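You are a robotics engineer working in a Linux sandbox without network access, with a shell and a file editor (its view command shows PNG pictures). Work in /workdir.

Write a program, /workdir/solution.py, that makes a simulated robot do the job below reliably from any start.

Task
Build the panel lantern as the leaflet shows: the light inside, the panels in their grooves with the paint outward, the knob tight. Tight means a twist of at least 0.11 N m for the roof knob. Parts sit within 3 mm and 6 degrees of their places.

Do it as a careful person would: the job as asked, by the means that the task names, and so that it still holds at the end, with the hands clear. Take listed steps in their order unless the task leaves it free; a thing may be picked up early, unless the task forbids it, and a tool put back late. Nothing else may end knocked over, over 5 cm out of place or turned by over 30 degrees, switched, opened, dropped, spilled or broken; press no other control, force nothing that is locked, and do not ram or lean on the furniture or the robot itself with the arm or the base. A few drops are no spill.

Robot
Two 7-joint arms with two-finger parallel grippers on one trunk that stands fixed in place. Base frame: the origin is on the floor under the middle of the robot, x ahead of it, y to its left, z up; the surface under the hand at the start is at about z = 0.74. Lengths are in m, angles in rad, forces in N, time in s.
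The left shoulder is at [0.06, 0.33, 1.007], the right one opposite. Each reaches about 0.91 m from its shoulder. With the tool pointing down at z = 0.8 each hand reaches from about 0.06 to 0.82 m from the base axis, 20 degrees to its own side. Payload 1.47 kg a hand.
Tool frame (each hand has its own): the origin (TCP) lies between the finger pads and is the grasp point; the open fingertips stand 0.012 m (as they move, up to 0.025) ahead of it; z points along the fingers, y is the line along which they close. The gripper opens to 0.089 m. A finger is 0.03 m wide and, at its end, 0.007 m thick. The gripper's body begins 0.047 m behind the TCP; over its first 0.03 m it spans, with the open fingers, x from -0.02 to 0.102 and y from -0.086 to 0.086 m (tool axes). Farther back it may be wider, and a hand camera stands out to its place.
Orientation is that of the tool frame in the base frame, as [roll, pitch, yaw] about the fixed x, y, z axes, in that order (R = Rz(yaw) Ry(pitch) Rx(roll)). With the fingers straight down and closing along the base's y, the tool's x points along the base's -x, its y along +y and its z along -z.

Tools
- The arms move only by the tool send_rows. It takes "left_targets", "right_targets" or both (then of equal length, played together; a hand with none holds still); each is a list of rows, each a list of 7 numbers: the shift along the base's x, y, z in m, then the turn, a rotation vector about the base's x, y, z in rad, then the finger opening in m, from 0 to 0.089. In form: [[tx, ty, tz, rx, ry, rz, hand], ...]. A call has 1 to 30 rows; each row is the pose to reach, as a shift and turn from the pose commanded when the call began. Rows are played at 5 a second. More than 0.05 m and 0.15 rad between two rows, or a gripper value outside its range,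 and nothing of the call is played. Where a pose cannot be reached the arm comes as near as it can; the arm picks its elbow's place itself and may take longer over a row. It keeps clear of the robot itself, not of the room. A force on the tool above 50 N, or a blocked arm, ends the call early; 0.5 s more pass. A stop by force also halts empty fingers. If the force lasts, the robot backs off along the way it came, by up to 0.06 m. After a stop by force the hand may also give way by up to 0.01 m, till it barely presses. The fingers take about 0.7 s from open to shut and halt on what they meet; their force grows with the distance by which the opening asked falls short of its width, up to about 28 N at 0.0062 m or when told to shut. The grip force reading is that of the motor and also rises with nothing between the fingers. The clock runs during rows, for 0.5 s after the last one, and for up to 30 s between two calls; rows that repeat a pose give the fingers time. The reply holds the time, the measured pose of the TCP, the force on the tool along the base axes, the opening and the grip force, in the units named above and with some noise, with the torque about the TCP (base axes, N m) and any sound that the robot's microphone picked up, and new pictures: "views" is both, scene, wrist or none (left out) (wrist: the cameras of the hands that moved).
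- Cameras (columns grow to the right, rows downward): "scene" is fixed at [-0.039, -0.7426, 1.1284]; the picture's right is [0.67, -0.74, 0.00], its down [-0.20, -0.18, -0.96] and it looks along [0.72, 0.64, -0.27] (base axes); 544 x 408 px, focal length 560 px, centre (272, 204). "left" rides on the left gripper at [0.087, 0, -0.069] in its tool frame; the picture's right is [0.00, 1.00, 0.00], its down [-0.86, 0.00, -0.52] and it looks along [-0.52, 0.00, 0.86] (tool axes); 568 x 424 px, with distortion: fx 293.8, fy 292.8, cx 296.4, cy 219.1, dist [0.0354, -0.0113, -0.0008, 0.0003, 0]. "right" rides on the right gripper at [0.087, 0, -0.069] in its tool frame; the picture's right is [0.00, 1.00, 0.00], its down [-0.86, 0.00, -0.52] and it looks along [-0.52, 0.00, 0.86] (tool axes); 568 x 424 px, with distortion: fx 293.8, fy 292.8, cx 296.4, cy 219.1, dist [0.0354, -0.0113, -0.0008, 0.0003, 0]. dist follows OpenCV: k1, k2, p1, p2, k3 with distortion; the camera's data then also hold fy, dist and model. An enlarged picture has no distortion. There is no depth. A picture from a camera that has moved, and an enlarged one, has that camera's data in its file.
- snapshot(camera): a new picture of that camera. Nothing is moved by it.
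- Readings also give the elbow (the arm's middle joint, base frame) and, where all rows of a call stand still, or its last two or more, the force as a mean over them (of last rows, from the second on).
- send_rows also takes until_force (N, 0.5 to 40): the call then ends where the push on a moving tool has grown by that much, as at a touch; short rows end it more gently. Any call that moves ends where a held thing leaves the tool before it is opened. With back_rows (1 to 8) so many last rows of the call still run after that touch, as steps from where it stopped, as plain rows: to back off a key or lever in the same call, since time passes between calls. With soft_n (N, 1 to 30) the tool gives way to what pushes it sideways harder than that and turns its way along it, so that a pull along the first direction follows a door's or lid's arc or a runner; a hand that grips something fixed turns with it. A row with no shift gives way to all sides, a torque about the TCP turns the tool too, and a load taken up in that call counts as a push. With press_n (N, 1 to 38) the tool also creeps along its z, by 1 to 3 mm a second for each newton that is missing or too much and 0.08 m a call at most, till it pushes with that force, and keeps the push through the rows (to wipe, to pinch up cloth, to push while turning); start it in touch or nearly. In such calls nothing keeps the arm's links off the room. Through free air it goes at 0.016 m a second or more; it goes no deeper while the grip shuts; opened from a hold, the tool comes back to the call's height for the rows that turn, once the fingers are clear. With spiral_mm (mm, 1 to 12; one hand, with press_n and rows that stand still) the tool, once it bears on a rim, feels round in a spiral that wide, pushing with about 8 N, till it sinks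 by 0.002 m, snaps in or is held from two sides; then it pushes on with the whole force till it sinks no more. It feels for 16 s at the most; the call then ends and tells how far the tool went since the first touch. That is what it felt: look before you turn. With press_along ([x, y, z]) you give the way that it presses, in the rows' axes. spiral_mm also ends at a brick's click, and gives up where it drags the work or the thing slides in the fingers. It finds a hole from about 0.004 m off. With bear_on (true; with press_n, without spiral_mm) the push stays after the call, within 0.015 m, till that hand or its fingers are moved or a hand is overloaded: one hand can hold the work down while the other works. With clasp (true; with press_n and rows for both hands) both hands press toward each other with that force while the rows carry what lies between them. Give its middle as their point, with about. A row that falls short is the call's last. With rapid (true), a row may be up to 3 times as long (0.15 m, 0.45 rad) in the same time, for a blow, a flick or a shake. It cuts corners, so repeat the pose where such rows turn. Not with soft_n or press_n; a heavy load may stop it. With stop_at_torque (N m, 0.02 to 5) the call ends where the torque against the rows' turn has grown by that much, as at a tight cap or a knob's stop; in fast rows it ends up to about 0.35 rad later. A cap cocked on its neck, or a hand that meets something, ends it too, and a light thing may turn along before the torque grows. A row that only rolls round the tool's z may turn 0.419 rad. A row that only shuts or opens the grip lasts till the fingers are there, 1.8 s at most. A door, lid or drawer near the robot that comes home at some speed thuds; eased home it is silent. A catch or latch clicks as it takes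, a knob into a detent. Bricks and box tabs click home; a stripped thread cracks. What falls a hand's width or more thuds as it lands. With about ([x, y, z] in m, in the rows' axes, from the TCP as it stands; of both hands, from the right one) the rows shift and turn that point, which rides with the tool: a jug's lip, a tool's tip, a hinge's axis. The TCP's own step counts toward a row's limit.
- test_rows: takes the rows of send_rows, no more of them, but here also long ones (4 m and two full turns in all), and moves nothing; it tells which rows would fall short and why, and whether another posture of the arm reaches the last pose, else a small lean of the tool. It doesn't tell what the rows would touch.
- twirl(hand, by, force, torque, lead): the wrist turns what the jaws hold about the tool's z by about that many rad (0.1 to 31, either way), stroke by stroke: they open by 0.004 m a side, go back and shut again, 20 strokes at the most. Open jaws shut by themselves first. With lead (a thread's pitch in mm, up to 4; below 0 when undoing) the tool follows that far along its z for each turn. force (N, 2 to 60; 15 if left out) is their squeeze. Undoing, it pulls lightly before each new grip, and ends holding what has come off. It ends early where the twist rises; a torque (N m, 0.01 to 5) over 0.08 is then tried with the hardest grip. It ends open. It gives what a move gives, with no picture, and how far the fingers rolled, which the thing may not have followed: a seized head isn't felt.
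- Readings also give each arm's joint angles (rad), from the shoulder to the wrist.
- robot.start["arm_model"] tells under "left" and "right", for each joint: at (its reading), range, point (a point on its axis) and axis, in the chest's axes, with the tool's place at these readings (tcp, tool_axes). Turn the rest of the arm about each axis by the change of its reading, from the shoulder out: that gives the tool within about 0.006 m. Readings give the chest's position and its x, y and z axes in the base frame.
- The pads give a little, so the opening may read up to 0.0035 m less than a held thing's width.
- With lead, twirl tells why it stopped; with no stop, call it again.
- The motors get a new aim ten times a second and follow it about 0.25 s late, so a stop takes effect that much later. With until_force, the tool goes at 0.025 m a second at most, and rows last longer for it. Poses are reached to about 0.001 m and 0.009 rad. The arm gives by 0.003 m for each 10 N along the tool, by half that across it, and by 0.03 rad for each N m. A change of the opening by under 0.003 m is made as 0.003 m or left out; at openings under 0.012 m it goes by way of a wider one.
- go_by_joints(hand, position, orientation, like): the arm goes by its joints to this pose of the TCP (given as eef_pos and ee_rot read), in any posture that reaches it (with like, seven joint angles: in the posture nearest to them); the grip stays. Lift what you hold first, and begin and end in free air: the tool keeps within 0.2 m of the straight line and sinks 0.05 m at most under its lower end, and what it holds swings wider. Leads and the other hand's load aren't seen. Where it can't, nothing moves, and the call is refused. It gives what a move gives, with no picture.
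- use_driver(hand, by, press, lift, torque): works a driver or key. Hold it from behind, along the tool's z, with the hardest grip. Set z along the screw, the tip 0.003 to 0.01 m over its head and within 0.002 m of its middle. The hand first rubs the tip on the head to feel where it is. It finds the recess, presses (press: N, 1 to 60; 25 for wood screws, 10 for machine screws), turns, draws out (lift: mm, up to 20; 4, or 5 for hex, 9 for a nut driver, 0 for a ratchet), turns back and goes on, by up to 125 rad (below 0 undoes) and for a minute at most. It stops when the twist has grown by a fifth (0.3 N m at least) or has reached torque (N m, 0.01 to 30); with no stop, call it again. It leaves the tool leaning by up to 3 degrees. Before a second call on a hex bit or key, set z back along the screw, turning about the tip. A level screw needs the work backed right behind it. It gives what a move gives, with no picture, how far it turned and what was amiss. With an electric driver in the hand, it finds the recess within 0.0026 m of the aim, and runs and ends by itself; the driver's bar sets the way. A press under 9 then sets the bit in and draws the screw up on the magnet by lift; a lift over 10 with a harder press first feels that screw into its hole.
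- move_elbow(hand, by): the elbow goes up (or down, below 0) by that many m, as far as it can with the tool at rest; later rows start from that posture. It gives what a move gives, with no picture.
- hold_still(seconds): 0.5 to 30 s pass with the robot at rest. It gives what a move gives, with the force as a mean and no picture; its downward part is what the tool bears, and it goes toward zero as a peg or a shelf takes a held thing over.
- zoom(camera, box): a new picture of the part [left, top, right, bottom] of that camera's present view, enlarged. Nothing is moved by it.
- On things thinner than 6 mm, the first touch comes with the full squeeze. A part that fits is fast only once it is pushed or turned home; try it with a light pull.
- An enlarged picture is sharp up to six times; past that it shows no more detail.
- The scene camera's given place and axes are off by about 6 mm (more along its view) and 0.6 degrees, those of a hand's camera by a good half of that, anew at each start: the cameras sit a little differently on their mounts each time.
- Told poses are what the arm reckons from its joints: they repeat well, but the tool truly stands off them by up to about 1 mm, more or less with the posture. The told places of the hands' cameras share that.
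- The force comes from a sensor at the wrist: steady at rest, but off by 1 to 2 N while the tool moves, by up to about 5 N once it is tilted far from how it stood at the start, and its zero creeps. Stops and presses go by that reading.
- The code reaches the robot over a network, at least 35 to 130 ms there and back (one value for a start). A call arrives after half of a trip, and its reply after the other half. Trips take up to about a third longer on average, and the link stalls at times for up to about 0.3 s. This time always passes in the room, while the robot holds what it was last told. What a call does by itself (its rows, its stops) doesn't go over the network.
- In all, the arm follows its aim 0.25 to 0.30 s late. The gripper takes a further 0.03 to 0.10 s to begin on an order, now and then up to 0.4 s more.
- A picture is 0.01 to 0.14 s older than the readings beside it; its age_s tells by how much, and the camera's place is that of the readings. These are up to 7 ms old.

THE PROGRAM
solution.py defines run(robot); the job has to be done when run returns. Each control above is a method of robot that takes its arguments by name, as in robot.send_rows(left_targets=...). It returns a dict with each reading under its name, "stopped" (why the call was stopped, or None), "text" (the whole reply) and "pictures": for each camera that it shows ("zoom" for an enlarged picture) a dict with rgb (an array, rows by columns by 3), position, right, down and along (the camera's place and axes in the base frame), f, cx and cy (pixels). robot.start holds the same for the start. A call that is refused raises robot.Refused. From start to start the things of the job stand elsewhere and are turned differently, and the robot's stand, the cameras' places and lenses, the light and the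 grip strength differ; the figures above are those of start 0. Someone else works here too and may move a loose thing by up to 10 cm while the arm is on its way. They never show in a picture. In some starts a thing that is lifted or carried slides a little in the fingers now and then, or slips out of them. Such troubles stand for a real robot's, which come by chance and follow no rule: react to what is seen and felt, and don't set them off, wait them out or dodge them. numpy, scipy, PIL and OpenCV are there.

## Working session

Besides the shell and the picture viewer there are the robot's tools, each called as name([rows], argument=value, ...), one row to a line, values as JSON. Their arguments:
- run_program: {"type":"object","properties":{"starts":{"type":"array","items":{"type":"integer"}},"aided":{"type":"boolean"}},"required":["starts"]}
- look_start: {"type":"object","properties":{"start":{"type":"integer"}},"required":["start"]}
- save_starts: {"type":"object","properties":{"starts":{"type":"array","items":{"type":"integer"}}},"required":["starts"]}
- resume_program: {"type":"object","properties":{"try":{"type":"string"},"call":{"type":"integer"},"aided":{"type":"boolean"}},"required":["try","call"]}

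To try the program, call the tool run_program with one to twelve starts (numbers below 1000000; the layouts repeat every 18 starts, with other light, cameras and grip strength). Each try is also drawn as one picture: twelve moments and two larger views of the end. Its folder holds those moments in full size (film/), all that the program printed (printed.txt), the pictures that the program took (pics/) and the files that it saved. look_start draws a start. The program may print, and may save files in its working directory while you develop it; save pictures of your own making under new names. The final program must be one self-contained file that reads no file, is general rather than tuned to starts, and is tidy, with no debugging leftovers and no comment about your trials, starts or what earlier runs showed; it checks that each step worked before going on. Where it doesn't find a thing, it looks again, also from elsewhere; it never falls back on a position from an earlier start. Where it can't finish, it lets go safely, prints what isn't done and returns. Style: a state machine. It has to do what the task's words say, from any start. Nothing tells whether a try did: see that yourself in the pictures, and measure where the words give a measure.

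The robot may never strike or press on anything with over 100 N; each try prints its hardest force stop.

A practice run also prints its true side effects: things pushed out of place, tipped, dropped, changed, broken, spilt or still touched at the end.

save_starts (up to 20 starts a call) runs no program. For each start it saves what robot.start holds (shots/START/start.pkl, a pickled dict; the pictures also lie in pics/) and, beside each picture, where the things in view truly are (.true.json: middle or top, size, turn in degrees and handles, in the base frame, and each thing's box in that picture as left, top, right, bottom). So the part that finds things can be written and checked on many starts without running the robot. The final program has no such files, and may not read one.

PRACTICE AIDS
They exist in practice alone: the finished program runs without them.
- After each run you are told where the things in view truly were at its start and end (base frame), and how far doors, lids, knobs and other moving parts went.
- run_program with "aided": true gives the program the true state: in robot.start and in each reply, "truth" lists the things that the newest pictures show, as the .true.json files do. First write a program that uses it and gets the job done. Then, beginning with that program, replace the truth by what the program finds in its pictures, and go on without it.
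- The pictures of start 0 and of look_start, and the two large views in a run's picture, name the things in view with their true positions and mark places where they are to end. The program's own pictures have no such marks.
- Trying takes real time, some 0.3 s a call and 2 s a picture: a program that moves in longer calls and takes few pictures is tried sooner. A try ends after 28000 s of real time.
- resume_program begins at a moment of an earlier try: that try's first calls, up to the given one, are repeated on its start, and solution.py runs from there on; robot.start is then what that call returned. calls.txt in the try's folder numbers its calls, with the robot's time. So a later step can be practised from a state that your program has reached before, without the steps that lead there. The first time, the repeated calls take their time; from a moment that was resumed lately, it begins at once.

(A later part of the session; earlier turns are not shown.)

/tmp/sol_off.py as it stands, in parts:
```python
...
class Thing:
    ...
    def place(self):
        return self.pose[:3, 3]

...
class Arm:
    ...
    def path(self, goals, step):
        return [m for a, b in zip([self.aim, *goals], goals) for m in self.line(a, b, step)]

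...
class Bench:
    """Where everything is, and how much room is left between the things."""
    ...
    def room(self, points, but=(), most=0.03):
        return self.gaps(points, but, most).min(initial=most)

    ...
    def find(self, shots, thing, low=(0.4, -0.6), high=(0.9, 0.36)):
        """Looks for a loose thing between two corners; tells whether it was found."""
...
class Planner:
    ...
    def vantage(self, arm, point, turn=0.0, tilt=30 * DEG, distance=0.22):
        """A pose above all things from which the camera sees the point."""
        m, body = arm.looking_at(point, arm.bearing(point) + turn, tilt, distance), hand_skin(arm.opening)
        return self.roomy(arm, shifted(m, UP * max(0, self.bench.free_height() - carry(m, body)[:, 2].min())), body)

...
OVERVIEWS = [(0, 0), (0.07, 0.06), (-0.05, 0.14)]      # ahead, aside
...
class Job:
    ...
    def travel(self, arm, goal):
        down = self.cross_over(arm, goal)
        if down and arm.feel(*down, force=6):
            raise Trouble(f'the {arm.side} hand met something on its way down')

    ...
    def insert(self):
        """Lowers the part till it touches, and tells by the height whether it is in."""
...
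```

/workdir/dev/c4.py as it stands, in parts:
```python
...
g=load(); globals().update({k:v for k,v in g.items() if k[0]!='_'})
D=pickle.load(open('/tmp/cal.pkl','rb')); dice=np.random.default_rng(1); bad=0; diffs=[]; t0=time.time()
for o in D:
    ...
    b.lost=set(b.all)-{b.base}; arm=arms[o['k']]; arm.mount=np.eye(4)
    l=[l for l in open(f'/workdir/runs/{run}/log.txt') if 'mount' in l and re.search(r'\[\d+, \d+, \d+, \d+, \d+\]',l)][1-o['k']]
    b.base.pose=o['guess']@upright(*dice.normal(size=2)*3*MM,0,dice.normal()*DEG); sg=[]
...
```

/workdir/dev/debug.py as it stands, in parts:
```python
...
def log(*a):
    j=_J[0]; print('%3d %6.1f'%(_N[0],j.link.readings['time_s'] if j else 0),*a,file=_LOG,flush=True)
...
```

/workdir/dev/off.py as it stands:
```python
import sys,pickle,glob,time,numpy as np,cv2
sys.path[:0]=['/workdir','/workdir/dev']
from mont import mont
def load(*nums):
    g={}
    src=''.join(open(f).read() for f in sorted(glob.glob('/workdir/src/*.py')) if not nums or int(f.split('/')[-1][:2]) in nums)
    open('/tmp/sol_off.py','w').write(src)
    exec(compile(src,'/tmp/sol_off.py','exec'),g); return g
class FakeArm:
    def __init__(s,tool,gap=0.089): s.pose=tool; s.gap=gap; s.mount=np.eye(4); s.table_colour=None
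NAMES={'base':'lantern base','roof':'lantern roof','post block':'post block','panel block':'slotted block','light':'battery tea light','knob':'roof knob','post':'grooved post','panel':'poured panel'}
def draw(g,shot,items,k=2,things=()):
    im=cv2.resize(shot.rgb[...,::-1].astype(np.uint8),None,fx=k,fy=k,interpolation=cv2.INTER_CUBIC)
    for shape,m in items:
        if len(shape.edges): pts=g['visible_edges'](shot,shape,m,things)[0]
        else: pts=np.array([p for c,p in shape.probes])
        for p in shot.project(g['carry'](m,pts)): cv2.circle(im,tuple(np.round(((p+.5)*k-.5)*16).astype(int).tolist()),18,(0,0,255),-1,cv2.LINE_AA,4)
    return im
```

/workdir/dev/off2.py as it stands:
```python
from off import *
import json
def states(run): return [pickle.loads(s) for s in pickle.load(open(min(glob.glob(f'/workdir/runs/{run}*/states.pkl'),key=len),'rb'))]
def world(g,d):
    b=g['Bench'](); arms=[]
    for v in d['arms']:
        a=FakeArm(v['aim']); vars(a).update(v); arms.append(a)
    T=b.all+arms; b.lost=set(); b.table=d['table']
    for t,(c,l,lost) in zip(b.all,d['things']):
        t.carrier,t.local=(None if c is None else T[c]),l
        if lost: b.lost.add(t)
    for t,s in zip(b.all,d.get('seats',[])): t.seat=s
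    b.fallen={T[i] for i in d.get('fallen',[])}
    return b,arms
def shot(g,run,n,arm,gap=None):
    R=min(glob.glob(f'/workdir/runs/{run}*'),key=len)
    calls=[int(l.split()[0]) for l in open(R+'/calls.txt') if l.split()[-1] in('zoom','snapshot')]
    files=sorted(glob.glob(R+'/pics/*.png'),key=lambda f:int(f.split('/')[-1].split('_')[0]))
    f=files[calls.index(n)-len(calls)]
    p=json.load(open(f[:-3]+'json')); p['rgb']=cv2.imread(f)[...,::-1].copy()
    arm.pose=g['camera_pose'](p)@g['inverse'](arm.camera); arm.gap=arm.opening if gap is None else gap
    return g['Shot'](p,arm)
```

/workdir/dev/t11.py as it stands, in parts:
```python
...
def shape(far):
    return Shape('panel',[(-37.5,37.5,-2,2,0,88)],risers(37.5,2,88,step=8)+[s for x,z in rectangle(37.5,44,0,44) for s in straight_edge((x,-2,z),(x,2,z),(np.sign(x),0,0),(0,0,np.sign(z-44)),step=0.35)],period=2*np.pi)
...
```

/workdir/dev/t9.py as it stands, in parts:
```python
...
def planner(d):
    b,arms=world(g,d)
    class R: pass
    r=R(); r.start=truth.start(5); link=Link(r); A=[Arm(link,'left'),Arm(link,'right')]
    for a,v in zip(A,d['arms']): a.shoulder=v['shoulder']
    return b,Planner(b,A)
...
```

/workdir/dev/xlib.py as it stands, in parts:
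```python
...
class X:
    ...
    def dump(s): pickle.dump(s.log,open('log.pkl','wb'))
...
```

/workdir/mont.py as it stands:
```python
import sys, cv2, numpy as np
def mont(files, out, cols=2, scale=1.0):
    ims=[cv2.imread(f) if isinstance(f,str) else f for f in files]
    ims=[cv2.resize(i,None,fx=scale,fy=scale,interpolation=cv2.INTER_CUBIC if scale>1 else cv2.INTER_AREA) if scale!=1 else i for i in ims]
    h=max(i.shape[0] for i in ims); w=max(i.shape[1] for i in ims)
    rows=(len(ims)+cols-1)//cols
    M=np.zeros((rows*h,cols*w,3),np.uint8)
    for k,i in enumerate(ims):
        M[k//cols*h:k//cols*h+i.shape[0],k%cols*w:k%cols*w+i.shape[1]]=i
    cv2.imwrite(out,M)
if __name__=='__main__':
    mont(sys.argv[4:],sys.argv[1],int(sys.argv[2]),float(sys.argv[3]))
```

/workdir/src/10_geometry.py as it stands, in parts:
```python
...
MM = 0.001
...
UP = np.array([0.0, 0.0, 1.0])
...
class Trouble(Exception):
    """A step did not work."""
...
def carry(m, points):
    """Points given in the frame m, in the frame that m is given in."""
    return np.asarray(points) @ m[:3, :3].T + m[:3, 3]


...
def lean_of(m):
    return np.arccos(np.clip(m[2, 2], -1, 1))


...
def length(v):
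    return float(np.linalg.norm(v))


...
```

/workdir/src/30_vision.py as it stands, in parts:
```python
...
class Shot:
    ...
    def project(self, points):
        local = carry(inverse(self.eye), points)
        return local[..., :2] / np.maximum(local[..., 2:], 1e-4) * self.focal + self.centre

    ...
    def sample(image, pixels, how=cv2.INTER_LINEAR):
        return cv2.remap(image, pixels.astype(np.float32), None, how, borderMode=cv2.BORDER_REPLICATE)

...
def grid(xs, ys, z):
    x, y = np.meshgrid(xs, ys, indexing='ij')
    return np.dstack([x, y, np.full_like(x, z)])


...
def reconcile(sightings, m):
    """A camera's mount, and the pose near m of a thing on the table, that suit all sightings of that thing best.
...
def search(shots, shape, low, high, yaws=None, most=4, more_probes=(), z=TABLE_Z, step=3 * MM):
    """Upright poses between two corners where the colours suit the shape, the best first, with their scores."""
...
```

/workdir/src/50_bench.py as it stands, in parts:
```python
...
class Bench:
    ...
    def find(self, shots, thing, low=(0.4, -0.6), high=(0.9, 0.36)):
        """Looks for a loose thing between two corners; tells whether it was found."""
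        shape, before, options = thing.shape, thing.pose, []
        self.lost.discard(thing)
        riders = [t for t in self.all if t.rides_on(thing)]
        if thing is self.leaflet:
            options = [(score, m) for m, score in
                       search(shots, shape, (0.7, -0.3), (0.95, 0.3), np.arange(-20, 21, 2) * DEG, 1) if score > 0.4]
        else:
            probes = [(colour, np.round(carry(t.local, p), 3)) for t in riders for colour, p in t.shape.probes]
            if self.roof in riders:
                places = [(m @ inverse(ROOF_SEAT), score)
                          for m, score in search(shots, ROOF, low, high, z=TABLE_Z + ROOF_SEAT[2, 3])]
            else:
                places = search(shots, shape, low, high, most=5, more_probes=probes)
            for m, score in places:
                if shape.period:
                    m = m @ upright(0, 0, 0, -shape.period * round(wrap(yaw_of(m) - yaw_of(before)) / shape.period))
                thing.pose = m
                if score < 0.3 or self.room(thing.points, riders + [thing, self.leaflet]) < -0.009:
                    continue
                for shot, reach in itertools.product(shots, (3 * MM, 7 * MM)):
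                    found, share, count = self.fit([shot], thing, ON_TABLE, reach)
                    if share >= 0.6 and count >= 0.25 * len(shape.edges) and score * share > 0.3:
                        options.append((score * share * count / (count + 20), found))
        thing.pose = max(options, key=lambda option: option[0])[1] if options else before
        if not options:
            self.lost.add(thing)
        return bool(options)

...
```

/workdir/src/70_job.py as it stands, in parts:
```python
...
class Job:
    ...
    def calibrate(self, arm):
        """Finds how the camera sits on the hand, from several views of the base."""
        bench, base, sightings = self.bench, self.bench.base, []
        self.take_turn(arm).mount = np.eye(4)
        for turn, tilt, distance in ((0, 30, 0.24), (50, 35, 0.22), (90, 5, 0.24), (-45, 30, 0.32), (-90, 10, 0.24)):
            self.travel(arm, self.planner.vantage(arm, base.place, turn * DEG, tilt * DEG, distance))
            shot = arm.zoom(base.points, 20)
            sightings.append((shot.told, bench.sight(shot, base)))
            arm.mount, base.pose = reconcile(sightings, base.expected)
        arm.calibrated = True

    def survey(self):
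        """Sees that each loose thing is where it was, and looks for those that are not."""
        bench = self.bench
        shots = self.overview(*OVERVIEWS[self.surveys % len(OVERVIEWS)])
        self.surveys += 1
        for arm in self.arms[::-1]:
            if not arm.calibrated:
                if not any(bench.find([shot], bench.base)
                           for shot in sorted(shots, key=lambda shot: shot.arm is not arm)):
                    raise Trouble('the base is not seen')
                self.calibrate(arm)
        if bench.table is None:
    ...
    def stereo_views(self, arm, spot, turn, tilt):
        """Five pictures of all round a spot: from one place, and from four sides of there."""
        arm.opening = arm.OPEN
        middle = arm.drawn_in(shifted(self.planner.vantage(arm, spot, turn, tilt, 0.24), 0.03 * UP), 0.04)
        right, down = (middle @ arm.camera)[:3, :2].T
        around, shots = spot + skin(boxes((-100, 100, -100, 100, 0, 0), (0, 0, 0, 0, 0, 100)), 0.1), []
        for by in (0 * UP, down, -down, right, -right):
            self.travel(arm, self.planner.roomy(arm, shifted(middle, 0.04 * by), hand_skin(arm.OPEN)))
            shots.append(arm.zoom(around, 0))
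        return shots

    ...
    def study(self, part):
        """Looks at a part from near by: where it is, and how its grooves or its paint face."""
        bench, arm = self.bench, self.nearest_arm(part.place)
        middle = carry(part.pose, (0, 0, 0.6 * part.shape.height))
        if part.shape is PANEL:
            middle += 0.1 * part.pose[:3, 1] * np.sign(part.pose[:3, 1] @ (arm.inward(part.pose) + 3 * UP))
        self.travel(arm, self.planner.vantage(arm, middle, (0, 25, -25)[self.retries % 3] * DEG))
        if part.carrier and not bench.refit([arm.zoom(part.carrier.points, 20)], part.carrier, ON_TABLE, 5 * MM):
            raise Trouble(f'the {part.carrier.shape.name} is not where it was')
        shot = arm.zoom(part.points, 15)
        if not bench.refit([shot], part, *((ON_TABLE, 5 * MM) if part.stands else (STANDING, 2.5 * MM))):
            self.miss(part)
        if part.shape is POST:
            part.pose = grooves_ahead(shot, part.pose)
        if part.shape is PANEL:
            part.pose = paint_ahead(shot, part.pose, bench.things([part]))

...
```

```bash
cd /workdir/dev; cat > c5.py <<'E'
from off2 import *
import re,collections
g=load(); globals().update({k:v for k,v in g.items() if k[0]!='_'})
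D=pickle.load(open('/tmp/cal.pkl','rb')); E=collections.defaultdict(list); t0=time.time()
runs=sorted({o['run'] for o in D})[int(sys.argv[1])::2]
for run in runs:
    S=states(run); d=next(s for s in S if s['state']!='SURVEY' and all(a['calibrated'] for a in s['arms'])); b0,arms=world(g,d)
    for o in D:
        if o['run']==run: arms[o['k']].mount=reconcile([v[:2] for v in o['views']],o['guess'])[0]
    ns=[int(l.split()[0]) for l in open(f'/workdir/runs/{run}/calls.txt') if l.split()[-1]=='snapshot'][:2]
    shots=[shot(g,run,n,a,0.089) for n,a in zip(ns,arms)]
    true={}
    for l in open(f'/workdir/runs/{run}/log.txt'):
        m=re.search(r'fit (\D+) \[.* at (\S+) (\S+) .* T (\S+) (\S+)',l)
        if m and (int(l.split()[0])<=d['call'] or 'block' in m[1]): true.setdefault(m[1],np.array([float(m[2])+float(m[4]),float(m[3])+float(m[5])]))
    b=Bench(); b.base.pose=b0.base.pose; b.lost.discard(b.base)
    for t in b.all[1:7]:
        ok=b.find(shots,t); n=t.shape.name
        if n in true:
            e=length(t.place[:2]*1000-true[n]) if ok else 999; E[n].append(e)
            if e>5: print(run,n,round(e),(t.place[:2]*1000-true[n]).round())
print({n:(len(v),np.percentile(v,[50,90]).round(1).tolist()) for n,v in E.items()},time.time()-t0)
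E
export OMP_NUM_THREADS=1 OPENBLAS_NUM_THREADS=1; python3 c5.py 0 > /tmp/o0 & python3 c5.py 1 > /tmp/o1; wait; cat /tmp/o0 /tmp/o1
```

```text
032_start110 post block 5 [5. 0.]
043_start232 post block 6 [ 6. -1.]
{'roof': (25, [0.8, 1.9]), 'panel block': (25, [1.3, 2.6]), 'post block': (25, [1.3, 3.4]), 'light': (25, [1.1, 2.1]), 'knob': (25, [1.1, 2.5])} 101.85744428634644
{'roof': (25, [1.1, 1.9]), 'panel block': (25, [1.7, 2.9]), 'post block': (25, [1.1, 1.6]), 'light': (25, [0.9, 1.9]), 'knob': (25, [1.1, 1.6])} 93.64489340782166
```

```bash
cd /workdir; cat > dev/e26.py <<'E'
import sys; sys.path.insert(0,'dev'); from ed import *
sub(B,"""                if score < 0.3 or self.room(thing.points, riders + [thing, self.leaflet]) < -0.009:
                    continue""","""                if score < 0.3 or self.room([thing.place + 4 * MM * UP], riders + [thing, self.leaflet]) < 0:
                    continue""")
sub(J,"""ON_TABLE, 5 * MM):
            raise Trouble(f'the {part.carrier.shape.name} is not where it was')""","""ON_TABLE, 5 * MM):
            bench.lost.add(part.carrier)
            raise Trouble(f'the {part.carrier.shape.name} is not where it was')""")
sub(J,"OVERVIEWS[self.surveys % len(OVERVIEWS)]","OVERVIEWS[(self.surveys + self.retries // 2) % len(OVERVIEWS)]")
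sub(J,"""        self.travel(arm, self.planner.vantage(arm, middle, (0, 25""","""        arm.opening = arm.OPEN
        self.travel(arm, self.planner.vantage(arm, middle, (0, 25""")
E
python3 dev/e26.py; python3 - <<'E'
import glob
for r in (236,245,244,246):
    R=f'/workdir/runs/045_start{r}'
    calls=[l.split() for l in open(R+'/calls.txt')]; files=sorted(glob.glob(R+'/pics/*.png'),key=lambda f:int(f.split('/')[-1].split('_')[0]))
    pc=[c for c in calls if c[-1] in('zoom','snapshot')]; files=files[-len(pc):]
    m={int(c[0]):f.split('/')[-1] for c,f in zip(pc,files)}
    print(r,'snap',[(n,f) for n,f in m.items() if 'right' in f],'twirl',[c[0] for c in calls if c[-1]=='twirl'])
E
```

```text
236 snap [(6, '007_right.png'), (37, '048_right.png'), (171, '200_right.png')] twirl ['419', '420', '421', '422']
245 snap [(6, '007_right.png'), (158, '186_right.png'), (370, '414_right.png')] twirl ['410', '411', '412', '413']
244 snap [(6, '007_right.png'), (37, '048_right.png'), (181, '212_right.png'), (398, '446_right.png'), (471, '523_right.png')] twirl ['389', '390', '391', '392', '393', '394', '395', '440', '441', '442', '514', '515', '516', '517']
246 snap [(6, '008_right.png'), (53, '068_right.png')] twirl ['527', '528', '529', '530']
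```

```bash
cd /workdir; cat > pic.py <<'E'
"""pic.py RUN FROM TO [cols scale step]: montage of the program's pictures between two calls"""
import sys,glob,cv2,numpy as np
R='/workdir/runs/'+sys.argv[1]; a,b=map(int,sys.argv[2:4]); cols=int((sys.argv+[4])[4]); k=float(sys.argv[5]) if len(sys.argv)>5 else .7; st=int(sys.argv[6]) if len(sys.argv)>6 else 1
pc=[int(c[0]) for c in map(str.split,open(R+'/calls.txt')) if c[-1] in('zoom','snapshot')]
files=sorted(glob.glob(R+'/pics/*.png'),key=lambda f:int(f.split('/')[-1].split('_')[0]))[-len(pc):]
ims=[]
for n,f in [x for x in zip(pc,files) if a<=x[0]<=b][::st]:
    im=cv2.resize(cv2.imread(f),(int(568*k),int(424*k)),interpolation=cv2.INTER_AREA); cv2.putText(im,str(n),(4,20),0,.7,(255,255,255),2); ims.append(im)
ims+=[ims[0]*0]*(-len(ims)%cols); cv2.imwrite(sys.argv[7] if len(sys.argv)>7 else '/tmp/p.png',np.vstack([np.hstack(ims[i:i+cols]) for i in range(0,len(ims),cols)])); print(len(ims))
E
python3 pic.py 045_start244 360 519 7 0.55; python3 pic.py 045_start236 165 178 5 0.7 1 /tmp/p2.png;  python3 pic.py 045_start245 152 165 5 0.7 1 /tmp/p3.png; python3 mont.py /tmp/p4.png 1 1 /tmp/p2.png /tmp/p3.png; sed -n 380,398p runs/045_start244/calls.txt | tr '\n' ';'
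```

```text
56
10
10
380 609.0 s send_rows;381 609.1 s zoom;382 610.4 s send_rows;383 611.7 s send_rows;384 612.9 s send_rows;385 614.1 s send_rows;386 614.2 s zoom;387 616.5 s send_rows;388 617.6 s send_rows;389 680.0 s twirl;390 740.4 s twirl;391 767.8 s twirl;392 769.9 s twirl;393 772.0 s twirl;394 774.2 s twirl;395 776.3 s twirl;396 776.4 s zoom;397 779.6 s send_rows;398 779.7 s snapshot;
```

View /tmp/p.png

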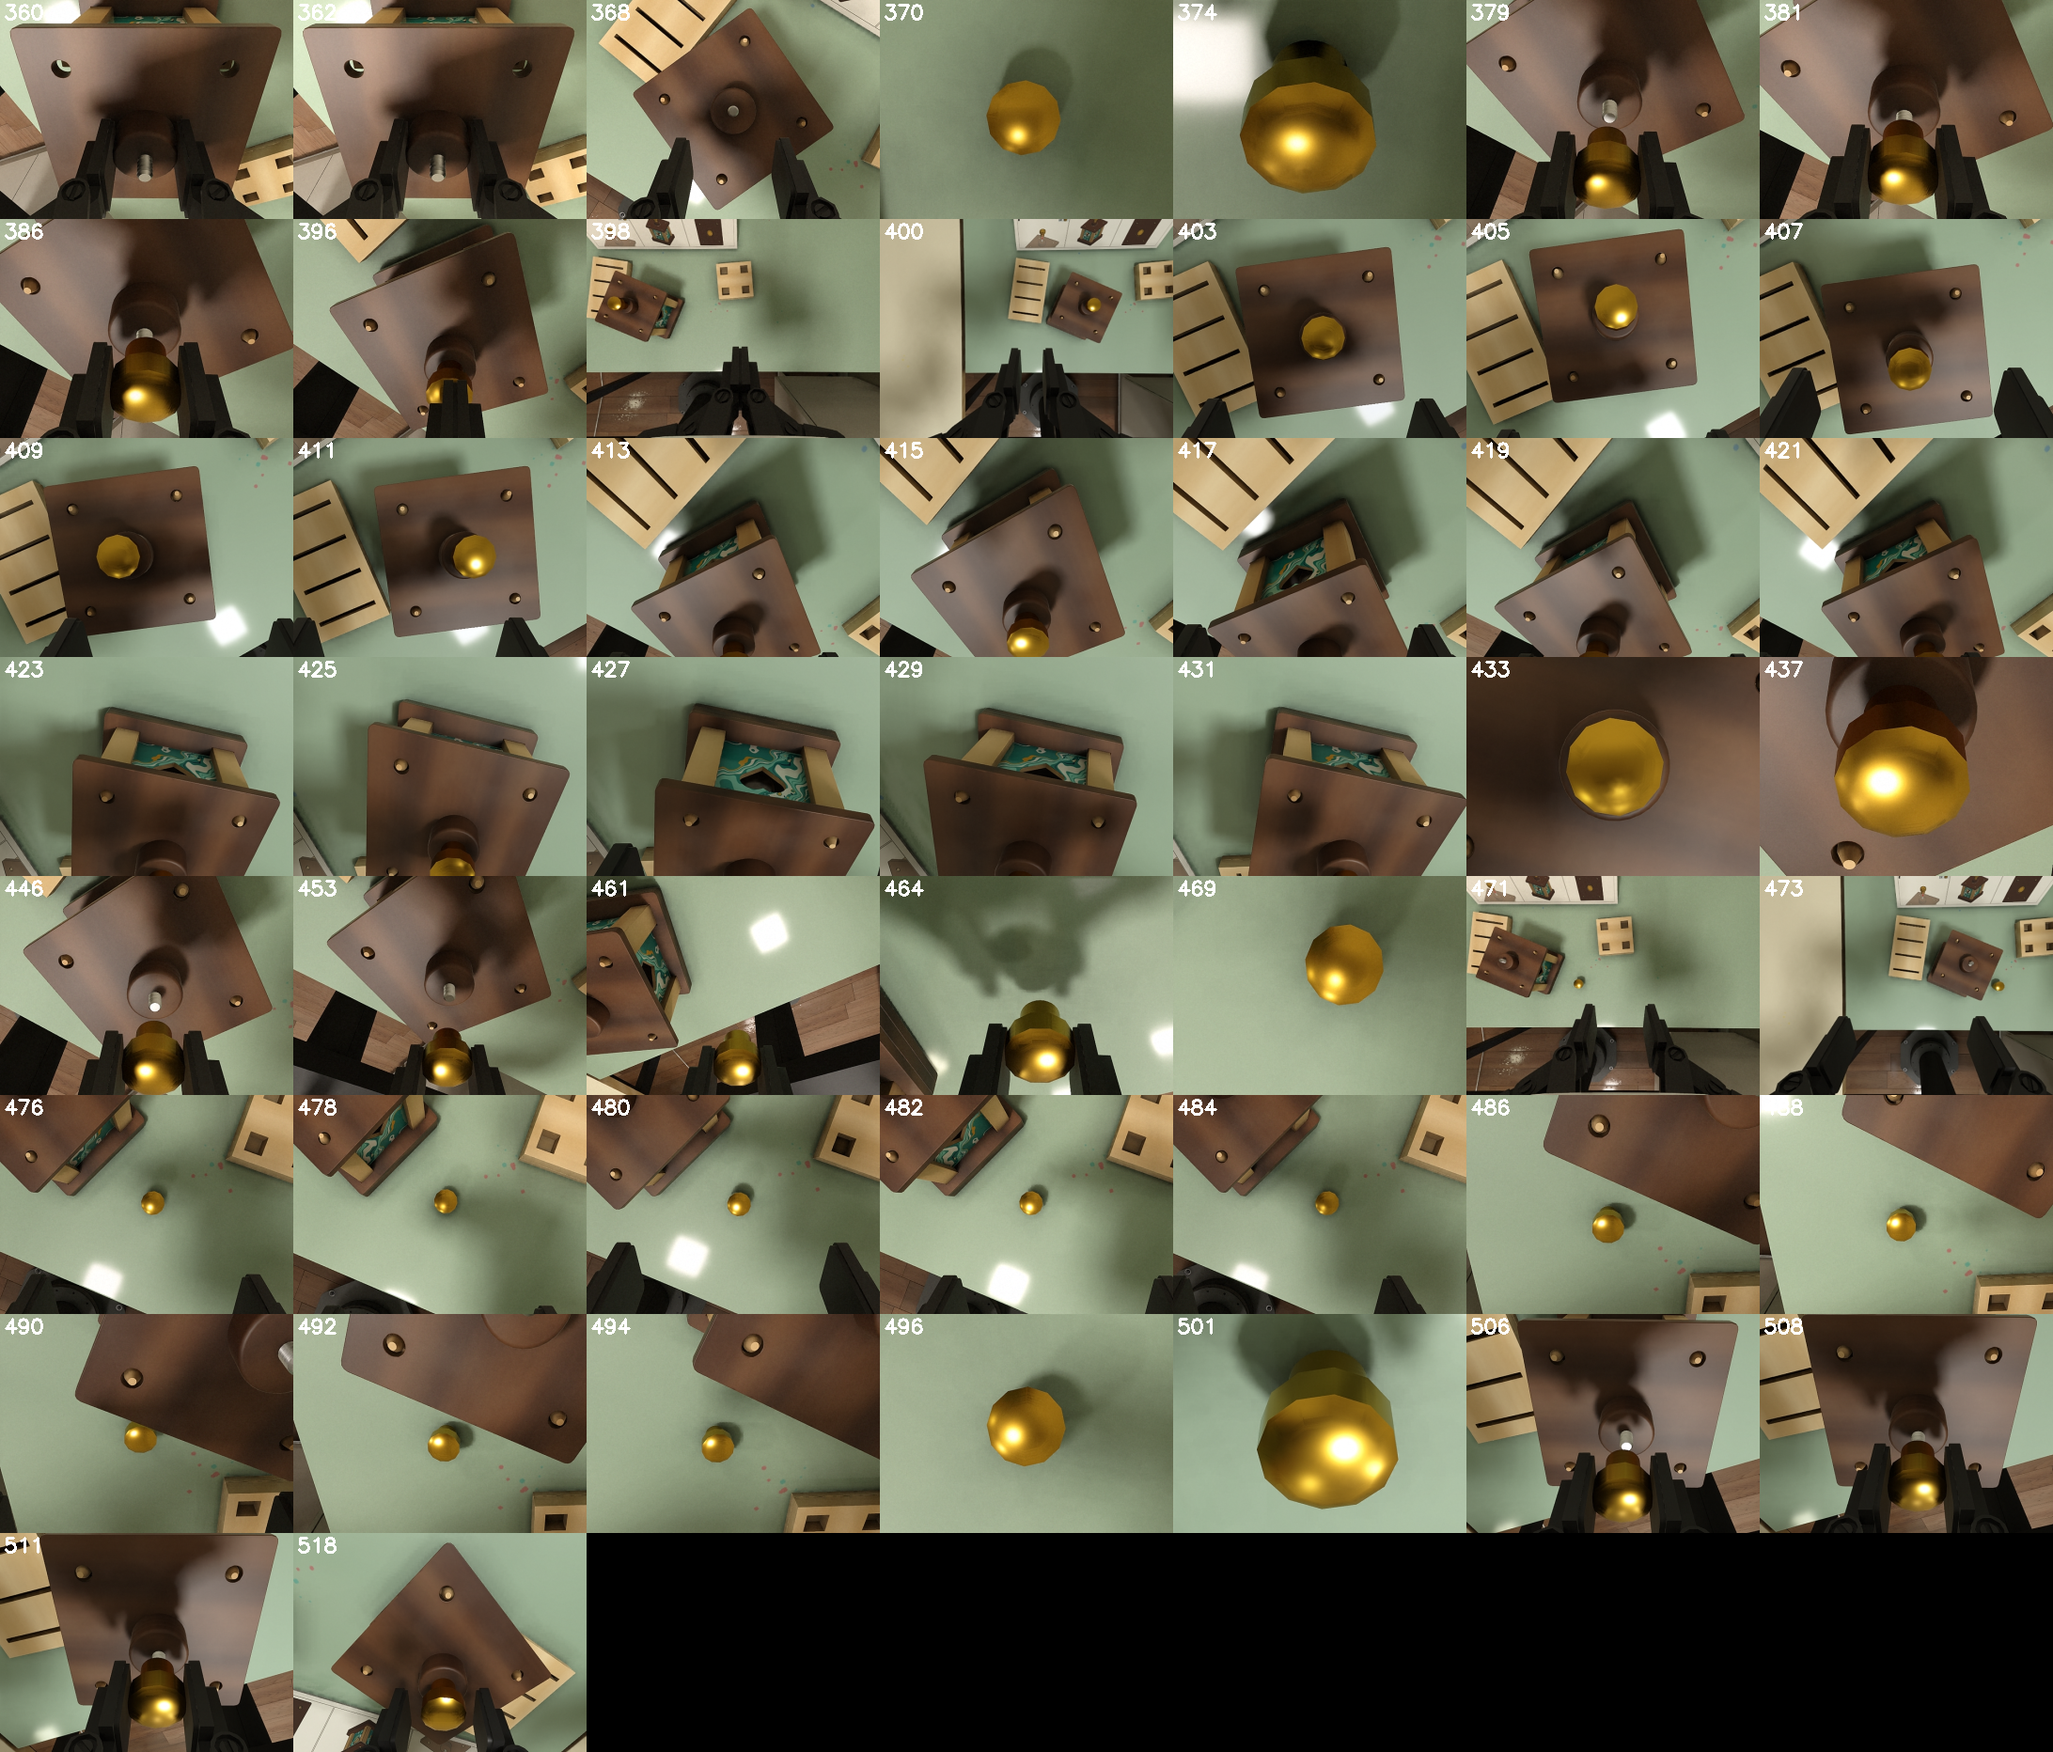

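View /tmp/p4.png

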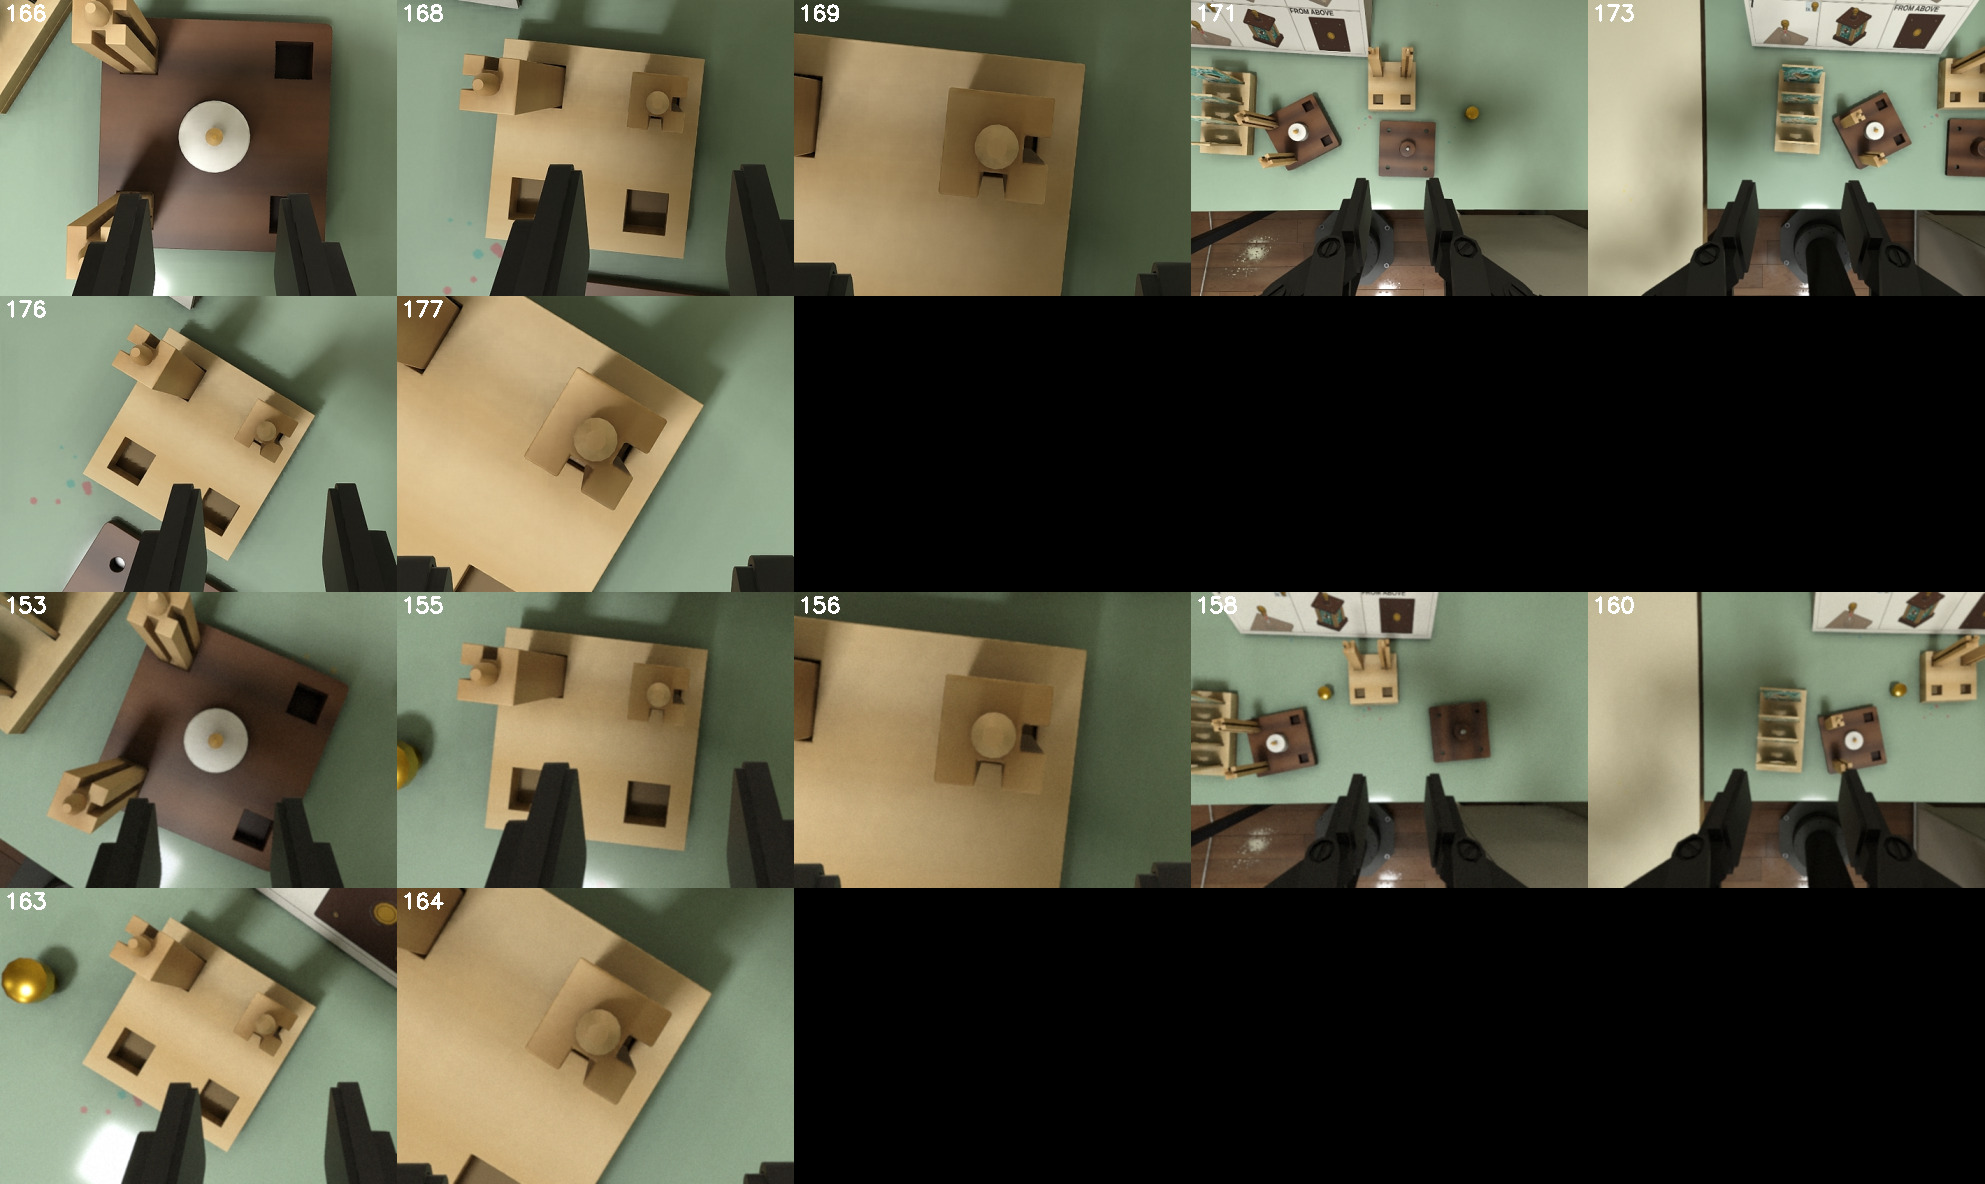

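```bash
cd /workdir; python3 pic.py 045_start246 250 500 7 0.55; cd dev; cat > c6.py <<'E'
from off2 import *
g=load(); globals().update({k:v for k,v in g.items() if k[0]!='_'})
out=[]
for R in sorted(sum((glob.glob(f'/workdir/runs/{n}_*') for n in('032','041','043')),[])):
    run=R.split('/')[-1]; zs=[int(l.split()[0]) for l in open(R+'/calls.txt') if l.split()[-1]=='zoom']; S=states(run)
    for p,d in zip(S,S[1:]):
        if d['state']=='PICK' and p['state']=='CHOOSE' and 7<=d['move']['part']<11 and d['call'] in zs:
            b,arms=world(g,d); part=b.all[d['move']['part']]
            if lean_of(part.pose)>0.1: continue
            arm=min(arms,key=lambda a:a.parked); s=shot(g,run,d['call'],arm)
            out.append((run,d['call'],np.log(s.sample(s.rgb,s.project(carry(part.pose,grid(np.arange(-12,12.1,.5),np.arange(-12,12.1,.5),104)*MM)))+5)))
pickle.dump(out,open('/tmp/gr.pkl','wb')); print(len(out))
E
python3 c6.py; cat > c7.py <<'E'
import pickle,numpy as np
D=pickle.load(open('/tmp/gr.pkl','rb'))
def at(im,xs,ys): return im[np.ix_(np.rint((np.array(xs)+12)*2).astype(int),np.rint((np.array(ys)+12)*2).astype(int))]
def old(im): c=at(im,np.arange(6,9.1,.5),[-3.5,-1.5,1.5,3.5]); return np.abs(c[:,::2]-c[:,1::2]).mean()
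def sd(im): return at(im,np.arange(5.5,9.1,.5),np.arange(-4,4.1,.5)).std((0,1)).mean()
def sd5(im): return at(im,np.arange(5,9.1,.5),np.arange(-4,4.1,.5)).std((0,1)).mean()
def sdy(im): return at(im,np.arange(5.5,9.1,.5),np.arange(-4,4.1,.5)).std(1).mean()
def gy(im): return np.abs(np.diff(at(im,np.arange(5.5,9.1,.5),np.arange(-4,4.1,1)),axis=1)).mean()
for f in (old,sd,sd5,sdy,gy):
    r=[]
    for _,_,im in D:
        s=[f(np.rot90(im,-k)) for k in range(4)]; r.append(min(s[:2])/max(s[2:]))
    print(f.__name__,np.sort(r)[:6].round(1),np.percentile(r,[10,50]).round(1))
E
python3 c7.py
```

```text
63
160
old [1.8 2.  2.3 2.3 2.3 2.8] [ 4.3 10.8]
sd [1.6 1.6 1.7 1.9 2.2 2.5] [5.  9.4]
sd5 [1.1 1.2 1.4 1.7 2.1 2.2] [4.3 8. ]
sdy [1.6 1.7 2.2 2.5 2.8 2.9] [4.9 8.5]
gy [3.  3.1 3.7 3.7 3.7 3.9] [5.3 8.9]
```

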